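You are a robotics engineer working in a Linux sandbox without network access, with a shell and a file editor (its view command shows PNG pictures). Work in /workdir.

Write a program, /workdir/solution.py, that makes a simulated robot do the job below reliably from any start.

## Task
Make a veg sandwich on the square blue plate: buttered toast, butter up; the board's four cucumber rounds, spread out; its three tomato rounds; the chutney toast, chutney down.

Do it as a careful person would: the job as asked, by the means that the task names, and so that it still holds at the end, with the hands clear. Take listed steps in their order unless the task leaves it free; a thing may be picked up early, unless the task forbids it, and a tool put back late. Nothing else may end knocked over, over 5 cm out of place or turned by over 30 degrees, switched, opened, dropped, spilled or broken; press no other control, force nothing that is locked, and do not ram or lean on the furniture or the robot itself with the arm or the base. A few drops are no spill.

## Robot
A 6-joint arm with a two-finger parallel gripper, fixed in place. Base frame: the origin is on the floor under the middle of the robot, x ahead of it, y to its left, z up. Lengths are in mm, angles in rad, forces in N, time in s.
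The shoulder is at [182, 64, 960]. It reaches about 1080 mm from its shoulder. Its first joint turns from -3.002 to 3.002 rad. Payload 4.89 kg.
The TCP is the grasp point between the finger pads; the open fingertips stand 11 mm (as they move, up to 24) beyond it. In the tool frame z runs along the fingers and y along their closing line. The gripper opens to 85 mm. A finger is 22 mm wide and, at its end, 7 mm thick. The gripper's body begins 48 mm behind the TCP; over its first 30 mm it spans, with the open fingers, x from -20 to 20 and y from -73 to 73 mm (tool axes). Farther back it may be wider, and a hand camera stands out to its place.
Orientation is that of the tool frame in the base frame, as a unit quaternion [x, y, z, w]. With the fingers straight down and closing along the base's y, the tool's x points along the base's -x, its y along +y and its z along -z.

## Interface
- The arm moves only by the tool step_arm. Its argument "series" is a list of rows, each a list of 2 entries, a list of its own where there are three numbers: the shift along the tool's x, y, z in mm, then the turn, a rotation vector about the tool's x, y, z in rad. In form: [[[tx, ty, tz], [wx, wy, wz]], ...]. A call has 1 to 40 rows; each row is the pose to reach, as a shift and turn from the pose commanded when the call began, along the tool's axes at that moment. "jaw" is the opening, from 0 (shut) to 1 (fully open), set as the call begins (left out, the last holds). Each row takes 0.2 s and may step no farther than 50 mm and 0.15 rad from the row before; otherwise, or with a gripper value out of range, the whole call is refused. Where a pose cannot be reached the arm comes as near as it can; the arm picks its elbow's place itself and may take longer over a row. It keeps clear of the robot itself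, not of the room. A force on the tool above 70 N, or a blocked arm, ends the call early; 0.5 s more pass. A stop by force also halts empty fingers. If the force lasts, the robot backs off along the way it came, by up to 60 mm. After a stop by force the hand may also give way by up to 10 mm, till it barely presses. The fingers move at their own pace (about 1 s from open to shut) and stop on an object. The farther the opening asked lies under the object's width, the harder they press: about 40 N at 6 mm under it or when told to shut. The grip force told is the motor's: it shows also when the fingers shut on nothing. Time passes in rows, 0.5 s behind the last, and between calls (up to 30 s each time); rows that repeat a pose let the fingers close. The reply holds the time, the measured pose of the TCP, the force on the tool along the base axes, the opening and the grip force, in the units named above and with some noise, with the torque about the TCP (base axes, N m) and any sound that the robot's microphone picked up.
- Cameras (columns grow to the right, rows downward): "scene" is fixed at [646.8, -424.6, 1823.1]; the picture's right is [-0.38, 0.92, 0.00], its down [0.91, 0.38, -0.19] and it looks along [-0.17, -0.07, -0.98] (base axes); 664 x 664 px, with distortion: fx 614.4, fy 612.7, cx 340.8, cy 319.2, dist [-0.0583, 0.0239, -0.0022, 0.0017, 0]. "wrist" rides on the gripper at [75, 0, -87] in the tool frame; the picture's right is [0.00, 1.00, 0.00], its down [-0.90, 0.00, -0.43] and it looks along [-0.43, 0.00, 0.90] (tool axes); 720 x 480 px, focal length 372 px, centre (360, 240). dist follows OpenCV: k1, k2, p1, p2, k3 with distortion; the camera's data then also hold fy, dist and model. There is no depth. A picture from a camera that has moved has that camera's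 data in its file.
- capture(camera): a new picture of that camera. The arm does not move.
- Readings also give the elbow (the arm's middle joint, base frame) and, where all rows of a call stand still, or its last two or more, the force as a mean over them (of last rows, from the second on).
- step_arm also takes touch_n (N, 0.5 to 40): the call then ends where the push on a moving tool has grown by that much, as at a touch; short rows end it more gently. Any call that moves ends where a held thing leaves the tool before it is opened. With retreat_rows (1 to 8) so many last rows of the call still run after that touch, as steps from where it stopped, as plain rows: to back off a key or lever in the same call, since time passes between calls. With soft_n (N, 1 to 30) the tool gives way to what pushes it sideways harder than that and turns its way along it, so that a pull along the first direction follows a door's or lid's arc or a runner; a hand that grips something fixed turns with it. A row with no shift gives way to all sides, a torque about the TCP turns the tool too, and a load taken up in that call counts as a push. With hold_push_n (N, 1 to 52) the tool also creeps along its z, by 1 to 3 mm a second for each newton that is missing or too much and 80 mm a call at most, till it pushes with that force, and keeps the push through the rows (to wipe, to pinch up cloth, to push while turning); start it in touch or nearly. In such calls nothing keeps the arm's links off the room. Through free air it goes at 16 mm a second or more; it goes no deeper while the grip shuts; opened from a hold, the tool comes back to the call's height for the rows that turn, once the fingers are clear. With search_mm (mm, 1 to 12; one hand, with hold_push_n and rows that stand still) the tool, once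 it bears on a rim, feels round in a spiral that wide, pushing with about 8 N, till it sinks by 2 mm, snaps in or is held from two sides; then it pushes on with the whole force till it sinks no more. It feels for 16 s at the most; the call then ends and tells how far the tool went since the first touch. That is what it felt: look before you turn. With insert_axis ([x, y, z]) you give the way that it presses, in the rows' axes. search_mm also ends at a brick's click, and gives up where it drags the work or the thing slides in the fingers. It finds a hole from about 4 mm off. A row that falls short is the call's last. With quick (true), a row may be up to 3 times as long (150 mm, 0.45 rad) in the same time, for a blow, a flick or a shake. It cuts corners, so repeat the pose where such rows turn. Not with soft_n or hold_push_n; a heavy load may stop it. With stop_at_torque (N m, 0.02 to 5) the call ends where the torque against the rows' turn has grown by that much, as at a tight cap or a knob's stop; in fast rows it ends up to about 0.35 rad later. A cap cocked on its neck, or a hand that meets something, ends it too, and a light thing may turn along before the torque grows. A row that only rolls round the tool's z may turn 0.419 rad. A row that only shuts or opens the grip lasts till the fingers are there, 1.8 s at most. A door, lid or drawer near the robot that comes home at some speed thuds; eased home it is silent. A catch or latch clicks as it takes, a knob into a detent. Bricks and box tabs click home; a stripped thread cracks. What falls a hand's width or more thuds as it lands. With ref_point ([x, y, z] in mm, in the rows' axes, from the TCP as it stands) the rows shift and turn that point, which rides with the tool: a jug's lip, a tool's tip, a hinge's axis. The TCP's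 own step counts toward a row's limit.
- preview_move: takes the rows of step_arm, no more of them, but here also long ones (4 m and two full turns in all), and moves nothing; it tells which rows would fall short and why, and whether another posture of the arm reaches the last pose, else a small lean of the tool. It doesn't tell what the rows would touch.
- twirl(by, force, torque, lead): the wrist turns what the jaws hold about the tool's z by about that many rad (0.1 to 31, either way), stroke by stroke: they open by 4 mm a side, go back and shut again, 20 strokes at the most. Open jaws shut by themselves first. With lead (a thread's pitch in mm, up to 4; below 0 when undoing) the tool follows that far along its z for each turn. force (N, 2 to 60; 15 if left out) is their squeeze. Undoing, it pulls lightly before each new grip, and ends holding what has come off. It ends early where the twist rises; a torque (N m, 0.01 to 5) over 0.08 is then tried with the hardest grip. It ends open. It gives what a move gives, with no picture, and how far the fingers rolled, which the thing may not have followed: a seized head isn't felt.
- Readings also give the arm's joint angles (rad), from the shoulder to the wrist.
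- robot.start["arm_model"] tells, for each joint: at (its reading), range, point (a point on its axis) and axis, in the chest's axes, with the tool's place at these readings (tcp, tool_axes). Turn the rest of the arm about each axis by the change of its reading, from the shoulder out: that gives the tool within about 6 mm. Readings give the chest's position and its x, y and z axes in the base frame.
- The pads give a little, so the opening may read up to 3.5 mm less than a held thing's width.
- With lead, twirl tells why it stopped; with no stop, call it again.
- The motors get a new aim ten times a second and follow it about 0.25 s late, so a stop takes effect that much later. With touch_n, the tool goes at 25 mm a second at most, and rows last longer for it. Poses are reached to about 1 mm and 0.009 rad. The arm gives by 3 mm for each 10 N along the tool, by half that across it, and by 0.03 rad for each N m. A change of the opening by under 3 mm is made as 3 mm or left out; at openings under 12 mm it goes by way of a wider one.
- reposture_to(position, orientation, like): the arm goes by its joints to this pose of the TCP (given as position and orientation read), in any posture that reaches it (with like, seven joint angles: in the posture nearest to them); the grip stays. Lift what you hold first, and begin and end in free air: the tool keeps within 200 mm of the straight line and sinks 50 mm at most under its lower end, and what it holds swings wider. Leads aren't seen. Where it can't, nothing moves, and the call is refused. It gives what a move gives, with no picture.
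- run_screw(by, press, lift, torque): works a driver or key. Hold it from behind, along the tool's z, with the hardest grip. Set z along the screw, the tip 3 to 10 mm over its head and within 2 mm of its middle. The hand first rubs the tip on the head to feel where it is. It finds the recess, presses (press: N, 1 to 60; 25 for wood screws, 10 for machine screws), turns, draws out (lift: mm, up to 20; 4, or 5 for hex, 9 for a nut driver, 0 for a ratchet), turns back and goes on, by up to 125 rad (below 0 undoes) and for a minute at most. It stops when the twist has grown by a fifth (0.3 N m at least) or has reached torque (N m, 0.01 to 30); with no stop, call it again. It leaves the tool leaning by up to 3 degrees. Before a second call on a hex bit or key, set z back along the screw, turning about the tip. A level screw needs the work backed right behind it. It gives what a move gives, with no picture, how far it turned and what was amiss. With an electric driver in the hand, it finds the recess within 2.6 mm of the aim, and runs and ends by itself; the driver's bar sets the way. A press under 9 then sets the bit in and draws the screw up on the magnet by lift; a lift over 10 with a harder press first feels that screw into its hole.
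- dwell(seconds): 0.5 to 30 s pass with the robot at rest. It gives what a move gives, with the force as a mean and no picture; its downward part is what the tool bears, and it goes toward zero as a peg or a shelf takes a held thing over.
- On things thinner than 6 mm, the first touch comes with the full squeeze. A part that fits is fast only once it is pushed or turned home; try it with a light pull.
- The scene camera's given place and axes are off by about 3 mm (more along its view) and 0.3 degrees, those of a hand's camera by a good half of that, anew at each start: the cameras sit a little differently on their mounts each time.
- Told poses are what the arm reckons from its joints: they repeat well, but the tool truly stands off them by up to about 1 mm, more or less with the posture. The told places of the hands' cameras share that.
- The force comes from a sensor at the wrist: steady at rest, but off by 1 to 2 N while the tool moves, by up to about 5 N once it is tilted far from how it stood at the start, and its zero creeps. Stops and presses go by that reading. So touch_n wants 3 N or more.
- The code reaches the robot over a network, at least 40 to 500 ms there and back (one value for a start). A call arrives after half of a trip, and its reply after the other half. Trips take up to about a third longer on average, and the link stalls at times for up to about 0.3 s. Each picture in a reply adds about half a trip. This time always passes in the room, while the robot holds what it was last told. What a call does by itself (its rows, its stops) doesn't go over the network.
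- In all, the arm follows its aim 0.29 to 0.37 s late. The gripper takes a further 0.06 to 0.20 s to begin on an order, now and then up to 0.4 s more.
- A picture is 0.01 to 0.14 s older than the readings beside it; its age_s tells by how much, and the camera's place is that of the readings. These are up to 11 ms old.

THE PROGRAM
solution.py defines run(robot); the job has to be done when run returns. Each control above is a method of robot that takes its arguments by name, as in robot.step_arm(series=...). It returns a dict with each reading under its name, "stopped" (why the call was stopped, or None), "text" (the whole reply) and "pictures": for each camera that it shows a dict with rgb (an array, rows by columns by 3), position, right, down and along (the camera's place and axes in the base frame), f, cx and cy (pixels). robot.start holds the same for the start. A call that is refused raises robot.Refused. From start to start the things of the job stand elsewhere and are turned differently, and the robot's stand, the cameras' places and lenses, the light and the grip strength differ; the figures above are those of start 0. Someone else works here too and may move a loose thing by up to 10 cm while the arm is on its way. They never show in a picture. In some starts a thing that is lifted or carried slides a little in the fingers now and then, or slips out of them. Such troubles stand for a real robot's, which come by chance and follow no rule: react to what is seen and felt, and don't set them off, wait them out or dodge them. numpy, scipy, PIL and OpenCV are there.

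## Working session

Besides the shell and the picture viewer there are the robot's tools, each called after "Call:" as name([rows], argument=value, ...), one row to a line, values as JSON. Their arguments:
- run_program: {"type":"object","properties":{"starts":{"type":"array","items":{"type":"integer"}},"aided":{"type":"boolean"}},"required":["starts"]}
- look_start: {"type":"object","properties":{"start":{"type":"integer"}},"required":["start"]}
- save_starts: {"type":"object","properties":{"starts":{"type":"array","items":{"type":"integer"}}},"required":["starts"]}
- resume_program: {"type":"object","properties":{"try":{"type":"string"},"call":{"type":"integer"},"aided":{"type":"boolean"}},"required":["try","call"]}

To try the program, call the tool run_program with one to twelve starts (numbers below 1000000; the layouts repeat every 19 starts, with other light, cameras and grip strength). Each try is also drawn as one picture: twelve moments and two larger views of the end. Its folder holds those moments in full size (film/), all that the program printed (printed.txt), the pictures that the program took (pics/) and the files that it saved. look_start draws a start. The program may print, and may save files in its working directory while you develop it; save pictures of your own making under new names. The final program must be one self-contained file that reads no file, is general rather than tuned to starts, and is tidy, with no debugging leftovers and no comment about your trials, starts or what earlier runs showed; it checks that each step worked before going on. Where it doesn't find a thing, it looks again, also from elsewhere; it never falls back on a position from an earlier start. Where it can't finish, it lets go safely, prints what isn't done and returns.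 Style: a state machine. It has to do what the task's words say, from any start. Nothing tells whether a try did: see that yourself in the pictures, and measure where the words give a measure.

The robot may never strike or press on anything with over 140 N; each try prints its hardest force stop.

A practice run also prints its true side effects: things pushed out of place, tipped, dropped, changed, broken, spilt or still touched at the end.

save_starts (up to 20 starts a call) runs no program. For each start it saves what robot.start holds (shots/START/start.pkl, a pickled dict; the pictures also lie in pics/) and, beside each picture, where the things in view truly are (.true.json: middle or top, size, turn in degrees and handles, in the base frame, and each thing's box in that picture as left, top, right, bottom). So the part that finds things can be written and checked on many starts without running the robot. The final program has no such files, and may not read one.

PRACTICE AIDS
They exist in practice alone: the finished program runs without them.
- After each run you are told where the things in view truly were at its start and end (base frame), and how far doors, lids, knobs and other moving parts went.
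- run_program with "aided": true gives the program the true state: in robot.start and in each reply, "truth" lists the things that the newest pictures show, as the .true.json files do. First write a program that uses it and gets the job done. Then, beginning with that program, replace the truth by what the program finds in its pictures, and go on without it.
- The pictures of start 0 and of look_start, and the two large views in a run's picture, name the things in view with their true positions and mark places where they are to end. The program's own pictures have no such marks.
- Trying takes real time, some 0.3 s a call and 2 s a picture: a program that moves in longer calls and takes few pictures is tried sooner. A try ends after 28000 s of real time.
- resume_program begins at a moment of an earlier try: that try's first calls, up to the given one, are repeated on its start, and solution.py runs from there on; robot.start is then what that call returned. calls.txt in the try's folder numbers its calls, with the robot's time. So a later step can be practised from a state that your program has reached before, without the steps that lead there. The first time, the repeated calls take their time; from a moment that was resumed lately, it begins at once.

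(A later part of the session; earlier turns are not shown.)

```bash
mkdir -p /workdir/dev && cd /workdir && cat > dev/explore_base.py <<'EOF'
import numpy as np, pickle
from scipy.spatial.transform import Rotation as Rot

def unit(v):
    v=np.asarray(v,float); return v/np.linalg.norm(v)
def frame(z,x):
    z=unit(z); x=np.asarray(x,float); x=unit(x-z*(x@z)); return np.column_stack([x,np.cross(z,x),z])
CAM=np.array([75.,0,-87]); 
class A:
    def __init__(s,robot):
        s.r=robot; s.take(robot.start); s.n=0
    def take(s,rep):
        s.rep=rep; s.p=np.array(rep['position'],float); s.R=Rot.from_quat(rep['orientation']).as_matrix(); return rep
    def rows(s,p,R,v=45,w=0.14):
        d=s.R.T@(np.asarray(p,float)-s.p); rv=Rot.from_matrix(s.R.T@R).as_rotvec()
        n=int(max(1,np.ceil(np.linalg.norm(d)/v),np.ceil(np.linalg.norm(rv)/w)))
        return [[(d*k/n).tolist(),(rv*k/n).tolist()] for k in range(1,n+1)]
    def go(s,p,R,v=45,w=0.14,**k):
        rows=s.rows(p,R,v,w)
        rep=s.take(s.r.step_arm(series=rows[:40],**k))
        print('go',np.round(p,1),'->',s.p,'rot err',round(float(np.linalg.norm(Rot.from_matrix(s.R.T@R).as_rotvec())),4),rep['stopped'],'F',rep['ft_force'],'gap',rep['finger_gap'],rep['grip_force'],'t',rep['time_s'],list(rep.get('pictures',{})))
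        return rep
    def jaw(s,mm,n=3):
        rep=s.take(s.r.step_arm(series=[[[0,0,0],[0,0,0]]]*n,jaw=mm/85))
        print('jaw',mm,'gap',rep['finger_gap'],rep['grip_force'],'F',rep['ft_force'],s.p,rep['time_s'])
        return rep
    def snap(s,name,cam='wrist'):
        rep=s.r.capture(camera=cam)
        pickle.dump(rep,open(f'{name}.pkl','wb'))
        return rep
    def look(s,target,along,dist,xdir):
        along=unit(along); Rc=frame(along,xdir)
        R=Rc@Rot.from_rotvec([0,np.arcsin(0.4332),0]).as_matrix()
        p=np.asarray(target,float)-along*dist-R@CAM
        return p,R
def things(rep):
    t=rep['truth']
    return t
EOF
cat dev/explore_base.py > solution.py; cat >> solution.py <<'EOF'
def run(robot):
    a=A(robot)
    print(robot.start['truth'] if 'truth' in robot.start else None)
    D=frame([0,0,-1],[-1,0,0])
    rack=np.array([233,-582,830.])
    rep=a.go([354,-500,1066],D)
    print(rep['text']); print(rep.keys())
    Rx=frame([0,0,-1],[0,1,0])
    a.go([300,-550,1000],Rx)
    a.go(*a.look(rack,[0,-0.5,-0.8],260,[0,1,0])); a.snap('rack_a')
    a.go(*a.look(rack,[0,0.5,-0.8],260,[0,1,0])); a.snap('rack_b')
    a.go([233,-554,940],D); rep=a.snap('rack_c'); print(rep['text']); print(rep.keys())
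    a.go(*a.look([444,-601,764],[0,0,-1],260,[-1,0,0])); a.snap('plate')
    a.go(*a.look([700,-590,764],[0,0,-1],330,[0,1,0])); a.snap('board')
    a.go([590,-513,850],D,jaw=55/85); a.snap('cuc')
    a.go([760,-580,850],D)
    for g in (85,60,50,41,25,13):
        a.jaw(g,5)
        a.go([760,-580,805],D)
        rep=a.go([760,-580,770],D,v=3,touch_n=4)
        a.go([760,-580,805],D)
    print(rep['text'])
    a.snap('scene_a','scene')
    print(robot.preview_move(series=a.rows([444,-500,900],frame([0,-1,-0.4],[-1,0,0])))['text'])
EOF
```

```text
(no output)
```

Call:
run_program(starts=[0], aided=true)

```text
start 0: the program ran to its end; ended at 58 s after 41 calls; force stops 0; side effects: none; picture: runs/002_start0/film.png
truly, at the start (base frame, mm): buttered toast middle [231.0, -554.0, 816.0], turned -174.0 degrees; cucumber round middle [874.0, -503.0, 763.0], turned 37.0 degrees; cucumber round middle [570.0, -659.0, 775.0], turned 8.0 degrees; cucumber round middle [590.0, -513.0, 775.0], turned -154.0 degrees; cucumber round middle [535.0, -586.0, 774.0], turned 45.0 degrees; tomato round middle [835.0, -681.0, 773.0], turned -154.0 degrees; tomato round middle [695.0, -632.0, 776.0], turned -84.0 degrees; tomato round middle [505.0, -504.0, 769.0], turned 113.0 degrees; chutney toast middle [236.0, -610.0, 816.0], turned -174.0 degrees; square blue plate middle [444.0, -601.0, 764.0], turned -174.0 degrees; toast rack middle [233.0, -582.0, 784.0], turned -174.0 degrees
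truly, at the end (base frame, mm): buttered toast middle [231.0, -554.0, 816.0], turned -174.0 degrees; cucumber round middle [874.0, -503.0, 763.0], turned 37.0 degrees; cucumber round middle [589.0, -501.0, 771.0], turned -154.0 degrees; tomato round middle [835.0, -682.0, 773.0], turned -154.0 degrees; tomato round middle [695.0, -632.0, 776.0], turned -84.0 degrees; tomato round middle [505.0, -504.0, 769.0], turned 113.0 degrees; chutney toast middle [236.0, -610.0, 816.0], turned -174.0 degrees; square blue plate middle [444.0, -601.0, 764.0], turned -174.0 degrees; pale wooden board middle [695.0, -595.0, 766.0], turned -180.0 degrees; brass bowl middle [923.0, -650.0, 780.0], turned 180.0 degrees; sugar pot middle [945.0, -540.0, 781.0], turned -180.0 degrees; steel bowl of green chutney middle [700.0, -772.0, 782.0], turned 0.0 degrees; small steel dip bowl middle [950.0, -762.0, 778.0], turned 0.0 degrees; brass tumbler middle [1036.0, -540.0, 797.0], turned -180.0 degrees; block of soft butter middle [539.0, -815.0, 777.0]; steel butter dish middle [540.0, -815.0, 767.0], turned 0.0 degrees
0.0049 stopped in row 6: the force on the tool changed by as much as was asked; the commanded pose now lies on the row's line, as far along as the tool got F [-0.7, 0.1, 0.5] gap 50.4 0.2 t 39.6 []
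go [ 760 -580  805] -> [ 760.8 -580.   805.5] rot err 0.0063 None F [0.1, 0.1, 0.2] gap 50.4 0.0 t 40.5 []
jaw 41 gap 41.2 0.0 F [0.0, 0.5, -0.4] [ 759.9 -580.3  805.1] 42.6
go [ 760 -580  805] -> [ 760.8 -579.9  805.3] rot err 0.0049 None F [0.2, 0.1, -0.2] gap 41.2 0.1 t 43.5 []
go [ 760 -580  770] -> [ 760.4 -579.5  794.2] rot err 0.0049 stopped in row 6: the force on the tool changed by as much as was asked; the commanded pose now lies on the row's line, as far along as the tool got F [0.2, 0.1, 0.9] gap 41.2 0.2 t 45.4 []
go [ 760 -580  805] -> [ 759.6 -580.   804.8] rot err 0.0045 None F [0.2, 0.2, -0.3] gap 41.2 0.0 t 46.3 []
jaw 25 gap 25.2 0.0 F [0.2, 0.1, -0.4] [ 759.6 -580.   805. ] 48.4
go [ 760 -580  805] -> [ 759.6 -580.   805. ] rot err 0.0045 None F [0.1, 0.3, -0.6] gap 25.2 0.1 t 49.3 []
go [ 760 -580  770] -> [ 759.5 -579.9  796. ] rot err 0.0045 stopped in row 5: the force on the tool changed by as much as was asked; the commanded pose now lies on the row's line, as far along as the tool got F [-0.3, 0.3, 0.6] gap 25.2 0.0 t 51.0 []
go [ 760 -580  805] -> [ 760.6 -579.6  804.5] rot err 0.0094 None F [0.2, 0.7, -0.5] gap 25.2 0.1 t 51.9 []
jaw 13 gap 13.2 0.1 F [0.2, 0.7, 0.0] [ 760.5 -579.8  805.4] 53.8
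go [ 760 -580  805] -> [ 759.5 -580.1  804.1] rot err 0.0045 None F [-0.2, 0.5, -0.1] gap 13.2 0.1 t 54.7 []
go [ 760 -580  770] -> [ 759.6 -580.1  796.3] rot err 0.0045 stopped in row 6: the force on the tool changed by as much as was asked; the commanded pose now lies on the row's line, as far along as the tool got F [0.3, 0.5, 0.7] gap 13.2 0.5 t 56.4 []
go [ 760 -580  805] -> [ 760.6 -579.9  804.8] rot err 0.0045 None F [0.6, 0.4, -0.3] gap 13.2 0.0 t 57.3 []
time_s: 56.4
position: [759.6, -580.1, 796.3]
orientation: [0.002, 1.0, 0.0, 0.001]
ft_force: [0.3, 0.5, 0.7]
torque: [-0.02, 0.04, 0.0]
finger_gap: 13.2
grip_force: 0.5
joint angles: [-0.841, 1.292, 0.0, 0.379, 1.67, 1.569, -0.838]
elbow: [337.9, -300.0, 1077.1]
joints allow a turn about the tool's z of: [3.84, -2.094]
chest position: [-0.0, 0.1, 960.0]
chest axes: [[1.0, 0.0, 0.0], [0.0, 1.0, 0.0], [0.0, 0.0, 1.0]]
stopped in row 6: the force on the tool changed by as much as was asked; the commanded pose now lies on the row's line, as far along as the tool got
every row is in reach
```

```bash
cd /workdir; ls runs/002_start0 runs/002_start0/pics; sed -n 2,200p runs/002_start0/printed.txt | cut -c1-200 | sed 's/the force on the tool changed.*got//' | head -62; python3 -c "
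import cv2,numpy as np,glob
fs=sorted(glob.glob('runs/002_start0/pics/*wrist.png'));print(fs)
ims=[cv2.imread(f) for f in fs[-6:]]
cv2.imwrite('/tmp/m.png',np.vstack([np.hstack(ims[:2]),np.hstack(ims[2:4]),np.hstack(ims[4:6])]))
"
```

```text
runs/002_start0:
board.pkl
calls.txt
cuc.pkl
film
film.png
pics
plate.pkl
printed.txt
rack_a.pkl
rack_b.pkl
rack_c.pkl
scene_a.pkl
solution.py

runs/002_start0/pics:
000_scene.json
000_scene.png
000_wrist.json
000_wrist.png
005_wrist.json
005_wrist.png
007_wrist.json
007_wrist.png
010_wrist.json
010_wrist.png
012_wrist.json
012_wrist.png
014_wrist.json
014_wrist.png
017_wrist.json
017_wrist.png
049_scene.json
049_scene.png
go [ 354 -500 1066] -> [ 353.6 -499.8 1066.6] rot err 0.004 None F [0.1, 0.5, 0.7] gap 85.3 0.1 t 2.8 []
time_s: 2.8
position: [353.6, -499.8, 1066.6]
orientation: [0.0, 1.0, 0.0, 0.002]
ft_force: [0.1, 0.5, 0.7]
torque: [-0.06, 0.02, -0.02]
finger_gap: 85.3
grip_force: 0.1
joint angles: [-1.274, 0.183, 0.0, 1.566, 1.751, 1.567, -1.274]
elbow: [89.1, -72.2, 1377.9]
joints allow a turn about the tool's z of: [4.189, -1.745]
chest position: [-0.0, 0.1, 960.0]
chest axes: [[1.0, 0.0, 0.0], [0.0, 1.0, 0.0], [0.0, 0.0, 1.0]]
dict_keys(['stopped', 'text', 'time_s', 'position', 'orientation', 'ft_force', 'torque', 'finger_gap', 'grip_force', 'joint angles', 'elbow', "joints allow a turn about the tool's z of", 'chest positi
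go [ 300 -550 1000] -> [ 300.3 -549.7  999.9] rot err 0.002 None F [0.3, 0.4, 0.3] gap 85.3 0.0 t 6.0 []
go [ 233.  -528.3  972.3] -> [ 232.5 -529.6  972.7] rot err 0.004 None F [0.9, 0.3, 0.1] gap 85.3 0.1 t 8.0 []
go [ 233.  -686.4  940.6] -> [ 233.1 -662.3  945.3] rot err 0.1679 None F [-3.3, -1.6, -0.4] gap 85.3 0.0 t 10.4 []
go [ 233 -554  940] -> [ 232.9 -553.9  939.8] rot err 0.002 None F [-0.2, 0.1, 0.0] gap 85.3 0.0 t 13.8 []
taken
dict_keys(['stopped', 'text', 'taken', 'truth', 'pictures'])
go [ 473.9 -601.   913.1] -> [ 474.3 -601.5  913.1] rot err 0.0046 None F [-0.4, 1.5, 0.3] gap 85.3 0.0 t 15.9 []
go [ 700.  -619.9  983.1] -> [ 555.4 -607.6  938.5] rot err 0.9984 None F [-1.0, 0.8, 0.3] gap 85.3 0.0 t 17.9 []
go [ 590 -513  850] -> [ 590.6 -512.8  850.6] rot err 0.0092 None F [0.4, 0.2, 0.2] gap 55.2 0.1 t 20.0 []
go [ 760 -580  850] -> [ 759.7 -579.7  848.2] rot err 0.0092 None F [0.5, 0.5, -0.1] gap 55.2 0.0 t 21.9 []
jaw 85 gap 85.3 0.0 F [0.3, 0.2, 0.1] [ 759.7 -579.7  848.2] 24.2
go [ 760 -580  805] -> [ 760.5 -580.4  805.7] rot err 0.0045 None F [0.1, 0.3, -0.1] gap 85.3 0.0 t 25.3 []
go [ 760 -580  770] -> [ 760.1 -580.3  783.1] rot err 0.0049 stopped in row 10: the force on the tool changed by as much as was asked; the commanded pose now lies on the row's line, as far along as th
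go [ 760 -580  805] -> [ 760.  -579.5  805. ] rot err 0.0063 None F [0.3, 0.3, 0.2] gap 85.3 0.1 t 28.7 []
jaw 60 gap 60.3 0.1 F [0.5, 0.1, 0.0] [ 760.  -579.4  805. ] 30.8
go [ 760 -580  805] -> [ 760.4 -580.6  805.1] rot err 0.0045 None F [-0.2, 0.7, 0.0] gap 60.3 0.0 t 31.7 []
go [ 760 -580  770] -> [ 760.3 -580.5  790.8] rot err 0.0049 stopped in row 8: the force on the tool changed by as much as was asked; the commanded pose now lies on the row's line, as far along as the
go [ 760 -580  805] -> [ 759.3 -579.5  804.8] rot err 0.0087 None F [0.2, 0.4, -0.3] gap 60.3 0.1 t 34.7 []
jaw 50 gap 50.4 0.1 F [0.3, 0.2, -0.2] [ 759.4 -579.7  805.1] 36.9
go [ 760 -580  805] -> [ 760.1 -580.3  804.9] rot err 0.0045 None F [0.0, 0.7, -0.5] gap 50.4 0.1 t 37.8 []
go [ 760 -580  770] -> [ 759.7 -580.2  793. ] rot err 0.0049 stopped in row 6: the force on the tool changed by as much as was asked; the commanded pose now lies on the row's line, as far along as the
go [ 760 -580  805] -> [ 760.8 -580.   805.5] rot err 0.0063 None F [0.1, 0.1, 0.2] gap 50.4 0.0 t 40.5 []
jaw 41 gap 41.2 0.0 F [0.0, 0.5, -0.4] [ 759.9 -580.3  805.1] 42.6
go [ 760 -580  805] -> [ 760.8 -579.9  805.3] rot err 0.0049 None F [0.2, 0.1, -0.2] gap 41.2 0.1 t 43.5 []
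go [ 760 -580  770] -> [ 760.4 -579.5  794.2] rot err 0.0049 stopped in row 6: the force on the tool changed by as much as was asked; the commanded pose now lies on the row's line, as far along as the
go [ 760 -580  805] -> [ 759.6 -580.   804.8] rot err 0.0045 None F [0.2, 0.2, -0.3] gap 41.2 0.0 t 46.3 []
jaw 25 gap 25.2 0.0 F [0.2, 0.1, -0.4] [ 759.6 -580.   805. ] 48.4
go [ 760 -580  805] -> [ 759.6 -580.   805. ] rot err 0.0045 None F [0.1, 0.3, -0.6] gap 25.2 0.1 t 49.3 []
go [ 760 -580  770] -> [ 759.5 -579.9  796. ] rot err 0.0045 stopped in row 5: the force on the tool changed by as much as was asked; the commanded pose now lies on the row's line, as far along as the
go [ 760 -580  805] -> [ 760.6 -579.6  804.5] rot err 0.0094 None F [0.2, 0.7, -0.5] gap 25.2 0.1 t 51.9 []
jaw 13 gap 13.2 0.1 F [0.2, 0.7, 0.0] [ 760.5 -579.8  805.4] 53.8
go [ 760 -580  805] -> [ 759.5 -580.1  804.1] rot err 0.0045 None F [-0.2, 0.5, -0.1] gap 13.2 0.1 t 54.7 []
go [ 760 -580  770] -> [ 759.6 -580.1  796.3] rot err 0.0045 stopped in row 6: the force on the tool changed by as much as was asked; the commanded pose now lies on the row's line, as far along as the
go [ 760 -580  805] -> [ 760.6 -579.9  804.8] rot err 0.0045 None F [0.6, 0.4, -0.3] gap 13.2 0.0 t 57.3 []
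time_s: 56.4
position: [759.6, -580.1, 796.3]
orientation: [0.002, 1.0, 0.0, 0.001]
ft_force: [0.3, 0.5, 0.7]
torque: [-0.02, 0.04, 0.0]
finger_gap: 13.2
grip_force: 0.5
joint angles: [-0.841, 1.292, 0.0, 0.379, 1.67, 1.569, -0.838]
elbow: [337.9, -300.0, 1077.1]
joints allow a turn about the tool's z of: [3.84, -2.094]
chest position: [-0.0, 0.1, 960.0]
chest axes: [[1.0, 0.0, 0.0], [0.0, 1.0, 0.0], [0.0, 0.0, 1.0]]
stopped in row 6: 
every row is in reach
['runs/002_start0/pics/000_wrist.png', 'runs/002_start0/pics/005_wrist.png', 'runs/002_start0/pics/007_wrist.png', 'runs/002_start0/pics/010_wrist.png', 'runs/002_start0/pics/012_wrist.png', 'runs/002_start0/pics/014_wrist.png', 'runs/002_start0/pics/017_wrist.png']
```

View /tmp/m.png

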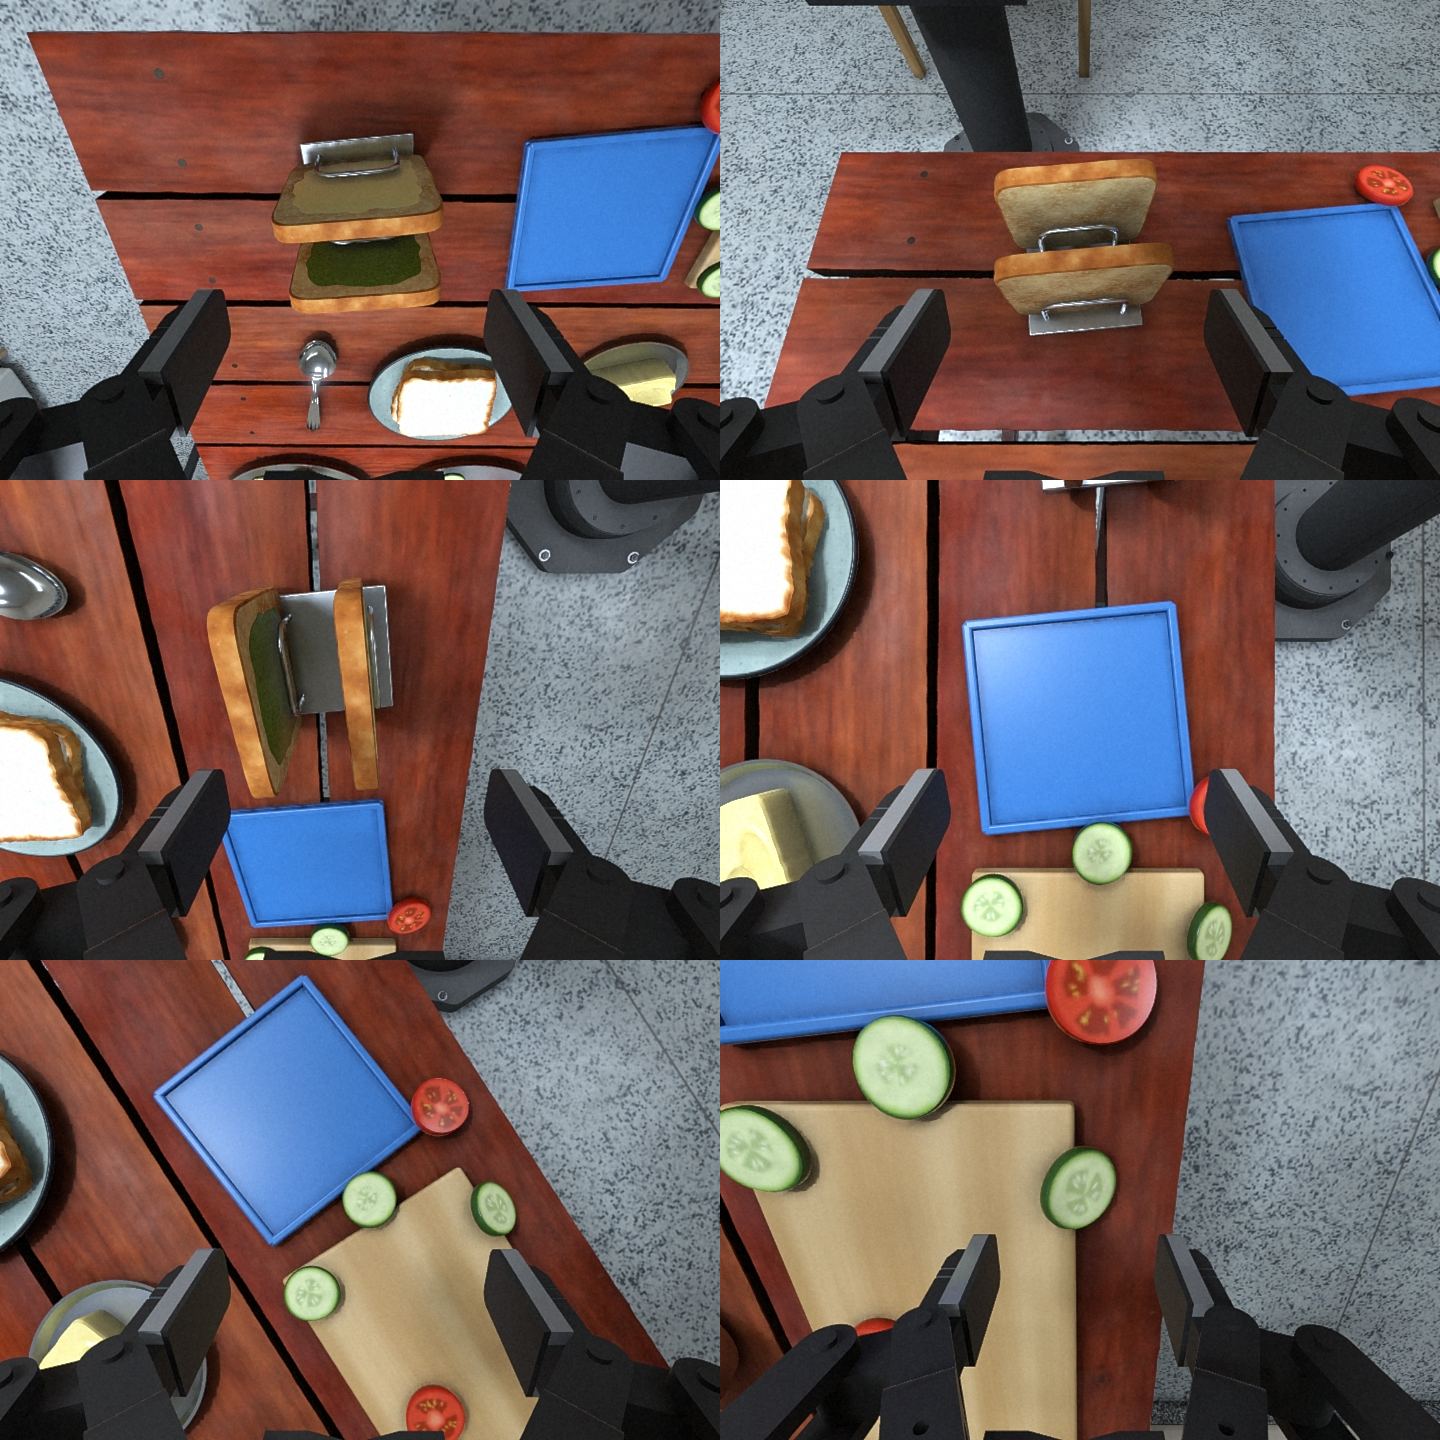

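```bash
cd /workdir
cat > dev/p1_arm.py <<'EOF'
import itertools

import cv2
import numpy as np
from scipy import ndimage, optimize
from scipy.spatial.transform import Rotation

UP = np.array([0.0, 0.0, 1.0])

# The hand, in tool axes (mm).
FULL_GAP = 85.0
FINGER_WIDTH = 22.0
FINGER_THICK = 7.0
CAMERA_PLACE = np.array([75.0, 0.0, -87.0])


class Trouble(Exception):
    """A step did not work."""


# ------------------------------------------------------------------ geometry

def unit(v):
    v = np.asarray(v, float)
    return v / np.linalg.norm(v, axis=-1, keepdims=True)


def heading(angle):
    angle = np.asarray(angle, float)
    return np.stack([np.cos(angle), np.sin(angle), np.zeros_like(angle)], axis=-1)


def bearing(v):
    return float(np.arctan2(v[1], v[0]))


def level(v):
    return np.asarray(v, float) * [1.0, 1.0, 0.0]


def wrap(angle, period=2 * np.pi):
    return (angle + period / 2) % period - period / 2


def angle_between(a, b):
    return np.arccos(np.clip(np.sum(unit(a) * unit(b), axis=-1), -1, 1))


def turn(axis, angle):
    return Rotation.from_rotvec(unit(axis) * angle).as_matrix()


def axes_from(z, y):
    """Axes (as columns) with the given z, and with y as near to the given one as can be."""
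    z, y = np.broadcast_arrays(unit(z), np.asarray(y, float))
    x = unit(np.cross(y, z))
    return np.stack([x, np.cross(z, x), z], axis=-1)


def tip_reach(gap):
    """How far the fingertips stand beyond the TCP at an opening."""
    return np.interp(gap, [0, 13, 25, 41, 50, 60, 72, 85], [24.3, 24.3, 24.0, 22.3, 21.0, 18.8, 15.6, 11.0])


def hand_points(gap):
    """Points on the outside of fingers, knuckles, body and camera, in tool axes."""
    tip, half = tip_reach(gap), gap / 2
    outline = [(half + FINGER_THICK, tip, 11), (half + 10, tip - 20, 11), (half + 16, tip - 36, 12),
               (half + 32, tip - 51, 14), (64 + gap / 9, -64 - gap / 4, 20), (45, -150, 45)]
    points = [(sx * w, sy * y, z) for y, z, w in outline for sx in (-1, 1) for sy in (-1, 1)]
    box = [CAMERA_PLACE + corner for corner in itertools.product((-22, 22), (-25, 25), (-30, 12))]
    return np.vstack([points, box])


# ----------------------------------------------------------------------- arm

class Kinematics:
    """The six-joint arm in closed form, with its lengths taken from the robot's own model."""

    def __init__(self, start):
        model = start["arm_model"]
        point, axis = np.array(model["point"]), np.array(model["axis"])
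        side = axis[1]

        def across(v):
            return np.linalg.norm(v - side * (v @ side))

        self.base = np.array(start["chest position"]) + point[0]
        self.upper = across(point[3] - point[1])
        self.fore = across(point[4] - point[3])
        self.offset = (point[5] - point[0]) @ side
        self.neck = abs((point[6] - point[5]) @ axis[5])
        self.tool = (np.array(model["tcp"]) - point[5]) @ axis[6]
        self.limits = np.delete(np.array(model["range"]), 2, axis=0)

    def solve(self, p, z):
        """The first five joints for TCPs and tool directions; also the wrist's middle axis and the spare reach."""
        p, z = np.broadcast_arrays(np.asarray(p, float), np.asarray(z, float))
        centre = p - self.tool * z - self.base
        radius = np.maximum(np.hypot(centre[..., 0], centre[..., 1]), self.offset + 1)
        swing = np.arctan2(centre[..., 1], centre[..., 0]) - np.arcsin(self.offset / radius)
        out, side = heading(swing), heading(swing + np.pi / 2)
        bend = np.arccos(np.clip(np.sum(z * side, -1), -1, 1))
        pitch = np.arctan2(-np.sum(z * out, -1), -z[..., 2]) + np.pi / 2
        neck = np.sin(pitch)[..., None] * out + np.cos(pitch)[..., None] * UP
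        wrist = centre - self.neck * neck
        r, h = np.sum(wrist * out, -1), wrist[..., 2]
        span = np.hypot(r, h)
        cosine = (span ** 2 - self.upper ** 2 - self.fore ** 2) / (2 * self.upper * self.fore)
        elbow = np.arccos(np.clip(cosine, -1, 1))
        shoulder = np.arctan2(r, h) - np.arctan2(self.fore * np.sin(elbow), self.upper + self.fore * np.cos(elbow))
        joints = np.stack([swing, shoulder, elbow, shoulder + elbow + np.pi / 2 - pitch, bend], -1)
        return joints, neck, self.upper + self.fore - span

    def roll(self, p, R):
        """The last joint's angle for poses."""
        z, x = R[..., 2], R[..., 0]
        neck = self.solve(p, z)[1]
        return np.arctan2(-np.sum(x * np.cross(z, neck), -1), -np.sum(x * neck, -1))

    def rolled(self, p, z, roll):
        """The tool's axes for a direction and an angle of the last joint."""
        neck = self.solve(p, z)[1]
        roll = np.asarray(roll, float)[..., None]
        x = -neck * np.cos(roll) - np.cross(z, neck) * np.sin(roll)
        return np.stack([x, np.cross(z, x), np.broadcast_to(z, x.shape)], axis=-1)

    def reaches(self, p, R, spare=6.0):
        """Which poses the arm reaches, clear of its limits and of the wrist's dead point."""
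        joints, _, left = self.solve(p, R[..., 2])
        inside = np.all((joints > self.limits[:5, 0] + 0.05) & (joints < self.limits[:5, 1] - 0.05), -1)
        return (inside & (left > spare) & (np.sin(joints[..., 4]) > 0.3)
                & (np.abs(self.roll(p, R)) < self.limits[5, 1] - 0.06))

    def wrist_points(self, p, R):
        """The middles of the wrist's housings."""
        joints, neck, _ = self.solve(p, R[:, 2])
        side = heading(joints[0] + np.pi / 2)
        centre = p - self.tool * R[:, 2]
        first = centre - self.neck * neck
        return np.array([centre + 70 * R[:, 2], centre, first, first - self.offset * side])
EOF
cat > /tmp/t.py <<'EOF'
exec(open('dev/p1_arm.py').read())
import pickle
for i in (0,6,13):
    s=pickle.load(open(f'shots/{i}/start.pkl','rb'))
    k=Kinematics(s); print(vars(k) if i==0 else '')
    p=np.array(s['position']);R=Rotation.from_quat(s['orientation']).as_matrix()
    print(k.solve(p,R[:,2]),k.roll(p,R),s['joint angles'],k.rolled(p,R[:,2],k.roll(p,R)).round(2).tolist())
print(k.solve([759.6,-580.1,796.3],[0,0,-1]))
z=unit([0.5,-0.5,-0.8]); print(k.solve([823,-721,790],z)); print(k.solve([823,-721,790],unit([-0.5,0.5,-0.8])))
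EOF
python3 /tmp/t.py
```

```text
{'base': array([6.0e+01, 1.0e-01, 9.6e+02]), 'upper': np.float64(424.9564319593662), 'fore': np.float64(391.9714015667493), 'offset': np.float64(133.99530000000001), 'neck': np.float64(99.95344), 'tool': np.float64(242.01858), 'limits': array([[-2.96706,  2.96706],
       [-1.65806,  1.95477],
       [ 0.03491,  2.86234],
       [-1.15192,  4.76475],
       [-2.96706,  2.96706],
       [-3.05433,  3.05433]])}
(array([-1.09064201, -0.25700823,  1.98888614,  1.73372558,  1.56724864]), array([ 0.46191526, -0.88692214,  0.00184767]), np.float64(370.8685247810011)) -1.0906387346647506 [-1.091, -0.257, 0.0, 1.988, 1.733, 1.567, -1.089] [[-1.0, -0.0, 0.0], [-0.0, 1.0, 0.0], [-0.0, -0.0, -1.0]]

(array([-1.93382673,  0.72340722,  0.81470425,  1.53811147,  1.57079633]), array([-3.55108752e-01, -9.34824996e-01,  6.12323400e-17]), np.float64(66.74241033719807)) -1.9338267259904351 [-1.934, 0.724, 0.0, 0.813, 1.536, 1.571, -1.936] [[-1.0, 0.0, 0.0], [0.0, 1.0, 0.0], [0.0, 0.0, -1.0]]

(array([ 1.24988362, -0.03469521,  1.85942786,  1.82663054,  1.57016546]), array([0.31543223, 0.94894621, 0.00189789]), np.float64(327.6525974512867)) 1.249884220988521 [1.25, -0.035, 0.0, 1.859, 1.826, 1.571, 1.251] [[-1.0, 0.0, 0.0], [0.0, 1.0, 0.0], [-0.0, 0.0, -1.0]]
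(array([-0.84020131,  1.29422883,  0.37295295,  1.66718177,  1.57079633]), array([ 6.67312907e-01, -7.44777473e-01,  6.12323400e-17]), np.float64(14.139892069577513))
(array([-0.90314234,  1.48264999,  0.32512415,  2.52816722,  1.4929197 ]), array([ 0.46531656, -0.59017167,  0.65968015]), np.float64(10.753261835850253))
(array([-0.87177069,  1.50226012,  0.        ,  0.78027368,  1.62795796]), array([ 0.48292226, -0.57448061, -0.66087679]), np.float64(-313.2801088451704))
```

```bash
cd /workdir && cat >> dev/p1_arm.py <<'EOF'


class Arm:
    """Moves the tool along straight lines and keeps the newest readings."""

    ROW_SHIFT, ROW_TURN, ROWS = 40.0, 0.135, 40

    def __init__(self, robot):
        self.robot = robot
        self.kin = Kinematics(robot.start)
        self.read(robot.start)
        self.asked = self.gap

    def read(self, reply):
        self.p = np.array(reply["position"], float)
        self.R = Rotation.from_quat(reply["orientation"]).as_matrix()
        self.gap = float(reply["finger_gap"])
        self.grip = float(reply["grip_force"])
        self.force = np.array(reply["ft_force"], float)
        self.stopped = reply["stopped"]

    def path(self, start, end, shift=ROW_SHIFT, rotation=ROW_TURN):
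        """Poses along a straight line, rolling the way that the last joint allows."""
        (p0, R0), (p1, R1) = start, end
        roll0, roll1 = self.kin.roll(p0, R0), self.kin.roll(p1, R1)
        count = max(1, int(np.ceil(np.linalg.norm(p1 - p0) / shift)))
        while True:
            t = np.linspace(0, 1, count + 1)[:, None]
            p = p0 + t * (p1 - p0)
            R = self.kin.rolled(p, unit(R0[:, 2] + t * (R1[:, 2] - R0[:, 2])), roll0 + t[:, 0] * (roll1 - roll0))
            steps = Rotation.from_matrix(np.swapaxes(R[:-1], 1, 2) @ R[1:]).magnitude()
            if steps.max() <= rotation or count > 200:
                return list(zip(p[1:], R[1:]))
            count = int(count * steps.max() / rotation) + 1

    def follow(self, poses, gap=None, touch=None):
        """Runs through poses; tells whether a call was stopped on the way."""
        options = {} if touch is None else {"touch_n": touch}
        if gap is not None and gap != self.asked:
            options["jaw"] = float(np.clip(gap / FULL_GAP, 0, 1))
            self.asked = gap
        for first in range(0, len(poses), self.ROWS):
            rows = [[(self.R.T @ (p - self.p)).tolist(), Rotation.from_matrix(self.R.T @ R).as_rotvec().tolist()]
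                    for p, R in poses[first:first + self.ROWS]]
            self.read(self.robot.step_arm(series=rows, **options))
            if self.stopped:
                return True
        return False

    def through(self, poses, gap=None, touch=None, shift=ROW_SHIFT, rotation=ROW_TURN):
        corners = [(self.p, self.R)] + [(np.asarray(p, float), R) for p, R in poses]
        legs = [self.path(a, b, shift, rotation) for a, b in zip(corners, corners[1:])]
        return self.follow(sum(legs, []), gap, touch)

    def move(self, p, R=None, **how):
        return self.through([(p, self.R if R is None else R)], **how)

    def set_gap(self, gap):
        rows = 1 + int(abs(gap - self.gap) / 20)
        self.follow([(self.p, self.R)] * rows, gap)

    def picture(self, camera="wrist"):
        return View(self.robot.capture(camera=camera)["pictures"][camera])
EOF
cat > dev/t_toast.py <<'EOF'

def run(robot):
    arm=Arm(robot)
    T={t['name']:t for t in robot.start['truth']} if isinstance(robot.start['truth'],list) else {t['name']:t for t in robot.start['truth']['things']}
    def log(s): print(s,'p',arm.p,'gap',arm.gap,'grip',arm.grip,'F',arm.force,arm.stopped)
    def truth(name,cam='scene'):
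        rep=robot.capture(camera=cam)
        for t in rep['truth']:
            if name in t['name']: print('   ',{k:v for k,v in t.items() if k not in('box','size')})
    plate=T['square blue plate']; pc=np.array(plate['centre']); 
    d=max((heading(np.radians(plate['yaw'])+k*np.pi/2) for k in range(4)),key=lambda v:-v[1])
    for name,upward,floor,squeeze in (('buttered toast',1,764,11.),('chutney toast',-1,777,8.)):
        t=T[name]; c=np.array(t['centre']); n=heading(np.radians(t['yaw'])-np.pi/2)
        if n[1]<0: n=-n
        R=axes_from(-UP,n)
        depth=20
        p=c+UP*(52.5-depth+24.3)
        arm.move(p+UP*70,R,gap=35); log('above')
        arm.move(p,R,touch=6); log('down')
        for g in (18,15,squeeze) if upward>0 else (squeeze,):
            arm.set_gap(g); log(f'gap {g}')
        arm.move(p+UP*110,R,shift=20); log('lift'); truth(name,'wrist')
        th=np.radians(28)
        z=d*np.cos(th)-UP*np.sin(th)
        R2=axes_from(z,UP*upward)
        nrm=R2[:,1]*upward
        far=np.array([pc[0],pc[1],floor])+d*52
        tcp=far+nrm*6.5-z*(105-depth+24.3)
        print('reach',arm.kin.reaches(tcp,R2),arm.kin.solve(tcp,z)[0],arm.kin.roll(tcp,R2),arm.kin.wrist_points(tcp,R2))
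        arm.move(tcp+UP*130,R2); log('over'); truth(name,'wrist')
        arm.move(tcp+UP*10,R2,shift=25); log('near')
        arm.move(tcp+UP*1,R2,shift=3,touch=3); log('touch'); truth(name); truth(name,'wrist')
        arm.set_gap(40); log('open'); truth(name,'wrist')
        th=np.radians(38); z=d*np.cos(th)-UP*np.sin(th); R3=axes_from(z,UP*upward); nrm=R3[:,1]*upward
        tip=np.array([pc[0],pc[1],floor+3])-d*(52.5-depth+5)
        tcp=tip+nrm*27-z*22.3
        arm.move(tcp,R3,shift=5,rotation=0.04,touch=5); log('lowered'); truth(name,'wrist')
        arm.move(tcp-d*22+UP*2,R3,shift=4); log('out'); truth(name,'wrist')
        arm.move(arm.p-d*40+UP*80,R3); log('away'); truth(name)
        arm.move(arm.p+UP*90,axes_from(-UP,[0,1,0]))
    truth('toast','wrist')
EOF
cat dev/p1_arm.py dev/t_toast.py > solution.py
```

```text
(no output)
```

Call:
run_program(starts=[0], aided=true)

```text
start 0: the program ran to its end; ended at 60 s after 43 calls; force stops 0; side effects: none; picture: runs/003_start0/film.png
truly, at the start (base frame, mm): buttered toast middle [231.0, -554.0, 816.0], turned -174.0 degrees; cucumber round middle [874.0, -503.0, 763.0], turned 37.0 degrees; cucumber round middle [570.0, -659.0, 775.0], turned 8.0 degrees; cucumber round middle [590.0, -513.0, 775.0], turned -154.0 degrees; cucumber round middle [535.0, -586.0, 774.0], turned 45.0 degrees; tomato round middle [835.0, -681.0, 773.0], turned -154.0 degrees; tomato round middle [695.0, -632.0, 776.0], turned -84.0 degrees; tomato round middle [505.0, -504.0, 769.0], turned 113.0 degrees; chutney toast middle [236.0, -610.0, 816.0], turned -174.0 degrees; square blue plate middle [444.0, -601.0, 764.0], turned -174.0 degrees; toast rack middle [233.0, -582.0, 784.0],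 turned -174.0 degrees
truly, at the end (base frame, mm): buttered toast middle [445.0, -604.0, 771.0], turned 6.0 degrees; cucumber round middle [874.0, -503.0, 763.0], turned 37.0 degrees; cucumber round middle [570.0, -659.0, 775.0], turned 8.0 degrees; cucumber round middle [590.0, -513.0, 775.0], turned -154.0 degrees; cucumber round middle [535.0, -586.0, 774.0], turned 45.0 degrees; tomato round middle [835.0, -682.0, 773.0], turned -154.0 degrees; tomato round middle [695.0, -632.0, 776.0], turned -84.0 degrees; tomato round middle [505.0, -504.0, 769.0], turned 113.0 degrees; chutney toast middle [445.0, -607.0, 784.0], turned -174.0 degrees; square blue plate middle [444.0, -601.0, 764.0], turned -174.0 degrees; toast rack middle [233.0, -582.0, 784.0], turned -174.0 degrees; pale wooden board middle [695.0, -595.0, 766.0], turned -180.0 degrees; block of soft butter middle [539.0, -815.0, 777.0]; steel butter dish middle [540.0, -815.0, 767.0], turned 0.0 degrees; bread slice middle [332.0, -838.0, 786.0]; bread slice middle [330.0, -841.0, 773.0]
ame': 'buttered toast', 'centre': [445.0, -604.0, 771.0], 'yaw': 6.0, 'tilt': 0, 'foot_top_z': [765.0, 778.0]}
above p [ 235.3 -609.1  942.9] gap 35.6 grip 0.1 F [-0.1  0.1  0.1] None
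down p [ 236.3 -610.3  872.7] gap 35.6 grip 0.0 F [ 0.2 -0.1  0.1] None
gap 8.0 p [ 236.3 -610.3  872.9] gap 10.4 grip 10.8 F [ 0.2 -0.2  0.8] None
lift p [ 236.2 -609.9  983.1] gap 10.4 grip 10.8 F [ 0.2 -0.2 -0.4] None
    {'name': 'chutney toast', 'centre': [236.0, -610.0, 927.0], 'yaw': -174.0, 'tilt': 90, 'foot_top_z': [874.0, 979.0]}
reach True [-1.04347673  0.85755408  2.00417847  3.90470446  1.94134392] -1.3627328484840338 [[ 423.79067619 -408.7211279   914.81023275]
 [ 417.33015534 -347.25337795  947.67324214]
 [ 391.99708455 -303.74983909  861.32297985]
 [ 276.20383985 -371.178801    861.32297985]]
over p [ 439.9 -560.1  965. ] gap 10.4 grip 10.4 F [4.2 2.3 3.4] None
    {'name': 'chutney toast', 'centre': [445.0, -610.0, 938.0], 'yaw': -174.0, 'tilt': 151, 'foot_top_z': [906.0, 969.0]}
near p [ 439.8 -560.4  842.7] gap 10.4 grip 10.6 F [4.1 2.  4.4] None
touch p [ 439.8 -560.3  835.3] gap 10.4 grip 10.9 F [4.2 2.3 3.7] None
    {'name': 'chutney toast', 'centre': [445.0, -610.0, 808.0], 'yaw': -174.0, 'tilt': 151, 'foot_top_z': [777.0, 839.0]}
    {'name': 'chutney toast', 'centre': [445.0, -610.0, 808.0], 'yaw': -174.0, 'tilt': 151, 'foot_top_z': [777.0, 839.0]}
open p [ 439.7 -560.3  835.3] gap 40.0 grip 0.3 F [4.2 2.7 3.8] None
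    {'name': 'chutney toast', 'centre': [445.0, -606.0, 803.0], 'yaw': -174.0, 'tilt': 159, 'foot_top_z': [778.0, 827.0]}
lowered p [ 439.6 -562.8  815.7] gap 40.0 grip 0.0 F [3.5 2.  3.1] None
    {'name': 'chutney toast', 'centre': [445.0, -608.0, 793.0], 'yaw': -174.0, 'tilt': 170, 'foot_top_z': [778.0, 809.0]}
out p [ 437.6 -540.7  817.1] gap 40.0 grip 0.0 F [3.8 2.1 3.6] None
    {'name': 'chutney toast', 'centre': [445.0, -607.0, 784.0], 'yaw': -174.0, 'tilt': 180, 'foot_top_z': [778.0, 791.0]}
away p [ 433.4 -500.2  897.2] gap 40.0 grip 0.0 F [3.5 2.  2.7] None
    {'name': 'chutney toast', 'centre': [445.0, -607.0, 784.0], 'yaw': -174.0, 'tilt': 180, 'foot_top_z': [778.0, 791.0]}
    {'name': 'buttered toast', 'centre': [445.0, -604.0, 771.0], 'yaw': 6.0, 'tilt': 0, 'foot_top_z': [765.0, 778.0]}
    {'name': 'chutney toast', 'centre': [445.0, -607.0, 784.0], 'yaw': -174.0, 'tilt': 180, 'foot_top_z': [778.0, 791.0]}
    {'name': 'toast rack', 'centre': [233.0, -582.0, 784.0], 'yaw': -174.0, 'tilt': 0, 'foot_top_z': [760.0, 808.0]}
```

```bash
cd /workdir; head -24 runs/003_start0/printed.txt | cut -c1-150
```

```text
above p [ 230.2 -554.4  943.3] gap 34.9 grip 0.1 F [ 0.4  0.5 -0.2] None
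down p [ 231.2 -553.9  872.2] gap 34.9 grip 0.2 F [0.3 0.2 0. ] None
gap 18 p [ 231.3 -553.9  872.2] gap 17.6 grip 0.1 F [0.3 0.3 0.1] None
gap 15 p [ 231.3 -553.9  872.2] gap 14.8 grip 0.1 F [0.2 0.6 0.3] None
gap 11.0 p [ 231.3 -553.9  872.3] gap 11.6 grip 3.2 F [0.2 0.1 0.1] None
lift p [ 231.1 -553.2  983. ] gap 11.6 grip 2.6 F [ 0.   0.3 -0.6] None
    {'name': 'buttered toast', 'centre': [231.0, -554.0, 927.0], 'yaw': -174.0, 'tilt': 90, 'foot_top_z': [875.0, 980.0]}
reach True [-1.04347673  0.88999106  1.99515249  3.92811546  1.94134392] 1.7788598051057596 [[ 423.79067619 -408.7211279   901.81023275]
 [ 417.33015534 -347.25337795  934.67324214]
 [ 391.99708455 -303.74983909  848.32297985]
 [ 276.20383985 -371.178801    848.32297985]]
over p [ 440.  -560.5  950.8] gap 11.6 grip 2.8 F [4.2 2.2 3.8] None
    {'name': 'buttered toast', 'centre': [446.0, -610.0, 925.0], 'yaw': 6.0, 'tilt': 28, 'foot_top_z': [894.0, 955.0]}
near p [ 439.7 -559.3  830.2] gap 11.6 grip 2.9 F [4.1 2.5 3.5] None
touch p [ 439.7 -559.3  822.8] gap 11.6 grip 3.4 F [4.5 2.1 4.1] None
    {'name': 'buttered toast', 'centre': [445.0, -609.0, 796.0], 'yaw': 6.0, 'tilt': 28, 'foot_top_z': [765.0, 827.0]}
    {'name': 'buttered toast', 'centre': [445.0, -609.0, 796.0], 'yaw': 6.0, 'tilt': 28, 'foot_top_z': [765.0, 827.0]}
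open p [ 439.9 -560.4  822.6] gap 40.5 grip 0.5 F [4.5 2.5 4.1] None
    {'name': 'buttered toast', 'centre': [445.0, -605.0, 790.0], 'yaw': 6.0, 'tilt': 21, 'foot_top_z': [765.0, 815.0]}
lowered p [ 439.1 -562.   802.3] gap 40.5 grip 0.0 F [3.7 1.9 2.6] None
    {'name': 'buttered toast', 'centre': [445.0, -605.0, 781.0], 'yaw': 6.0, 'tilt': 10, 'foot_top_z': [765.0, 796.0]}
out p [ 438.2 -540.9  804.2] gap 40.5 grip 0.1 F [3.6 1.9 3.7] None
    {'name': 'buttered toast', 'centre': [445.0, -604.0, 771.0], 'yaw': 6.0, 'tilt': 0, 'foot_top_z': [765.0, 778.0]}
away p [ 434.1 -500.8  883.6] gap 40.5 grip 0.0 F [3.3 2.1 3.4] None
```

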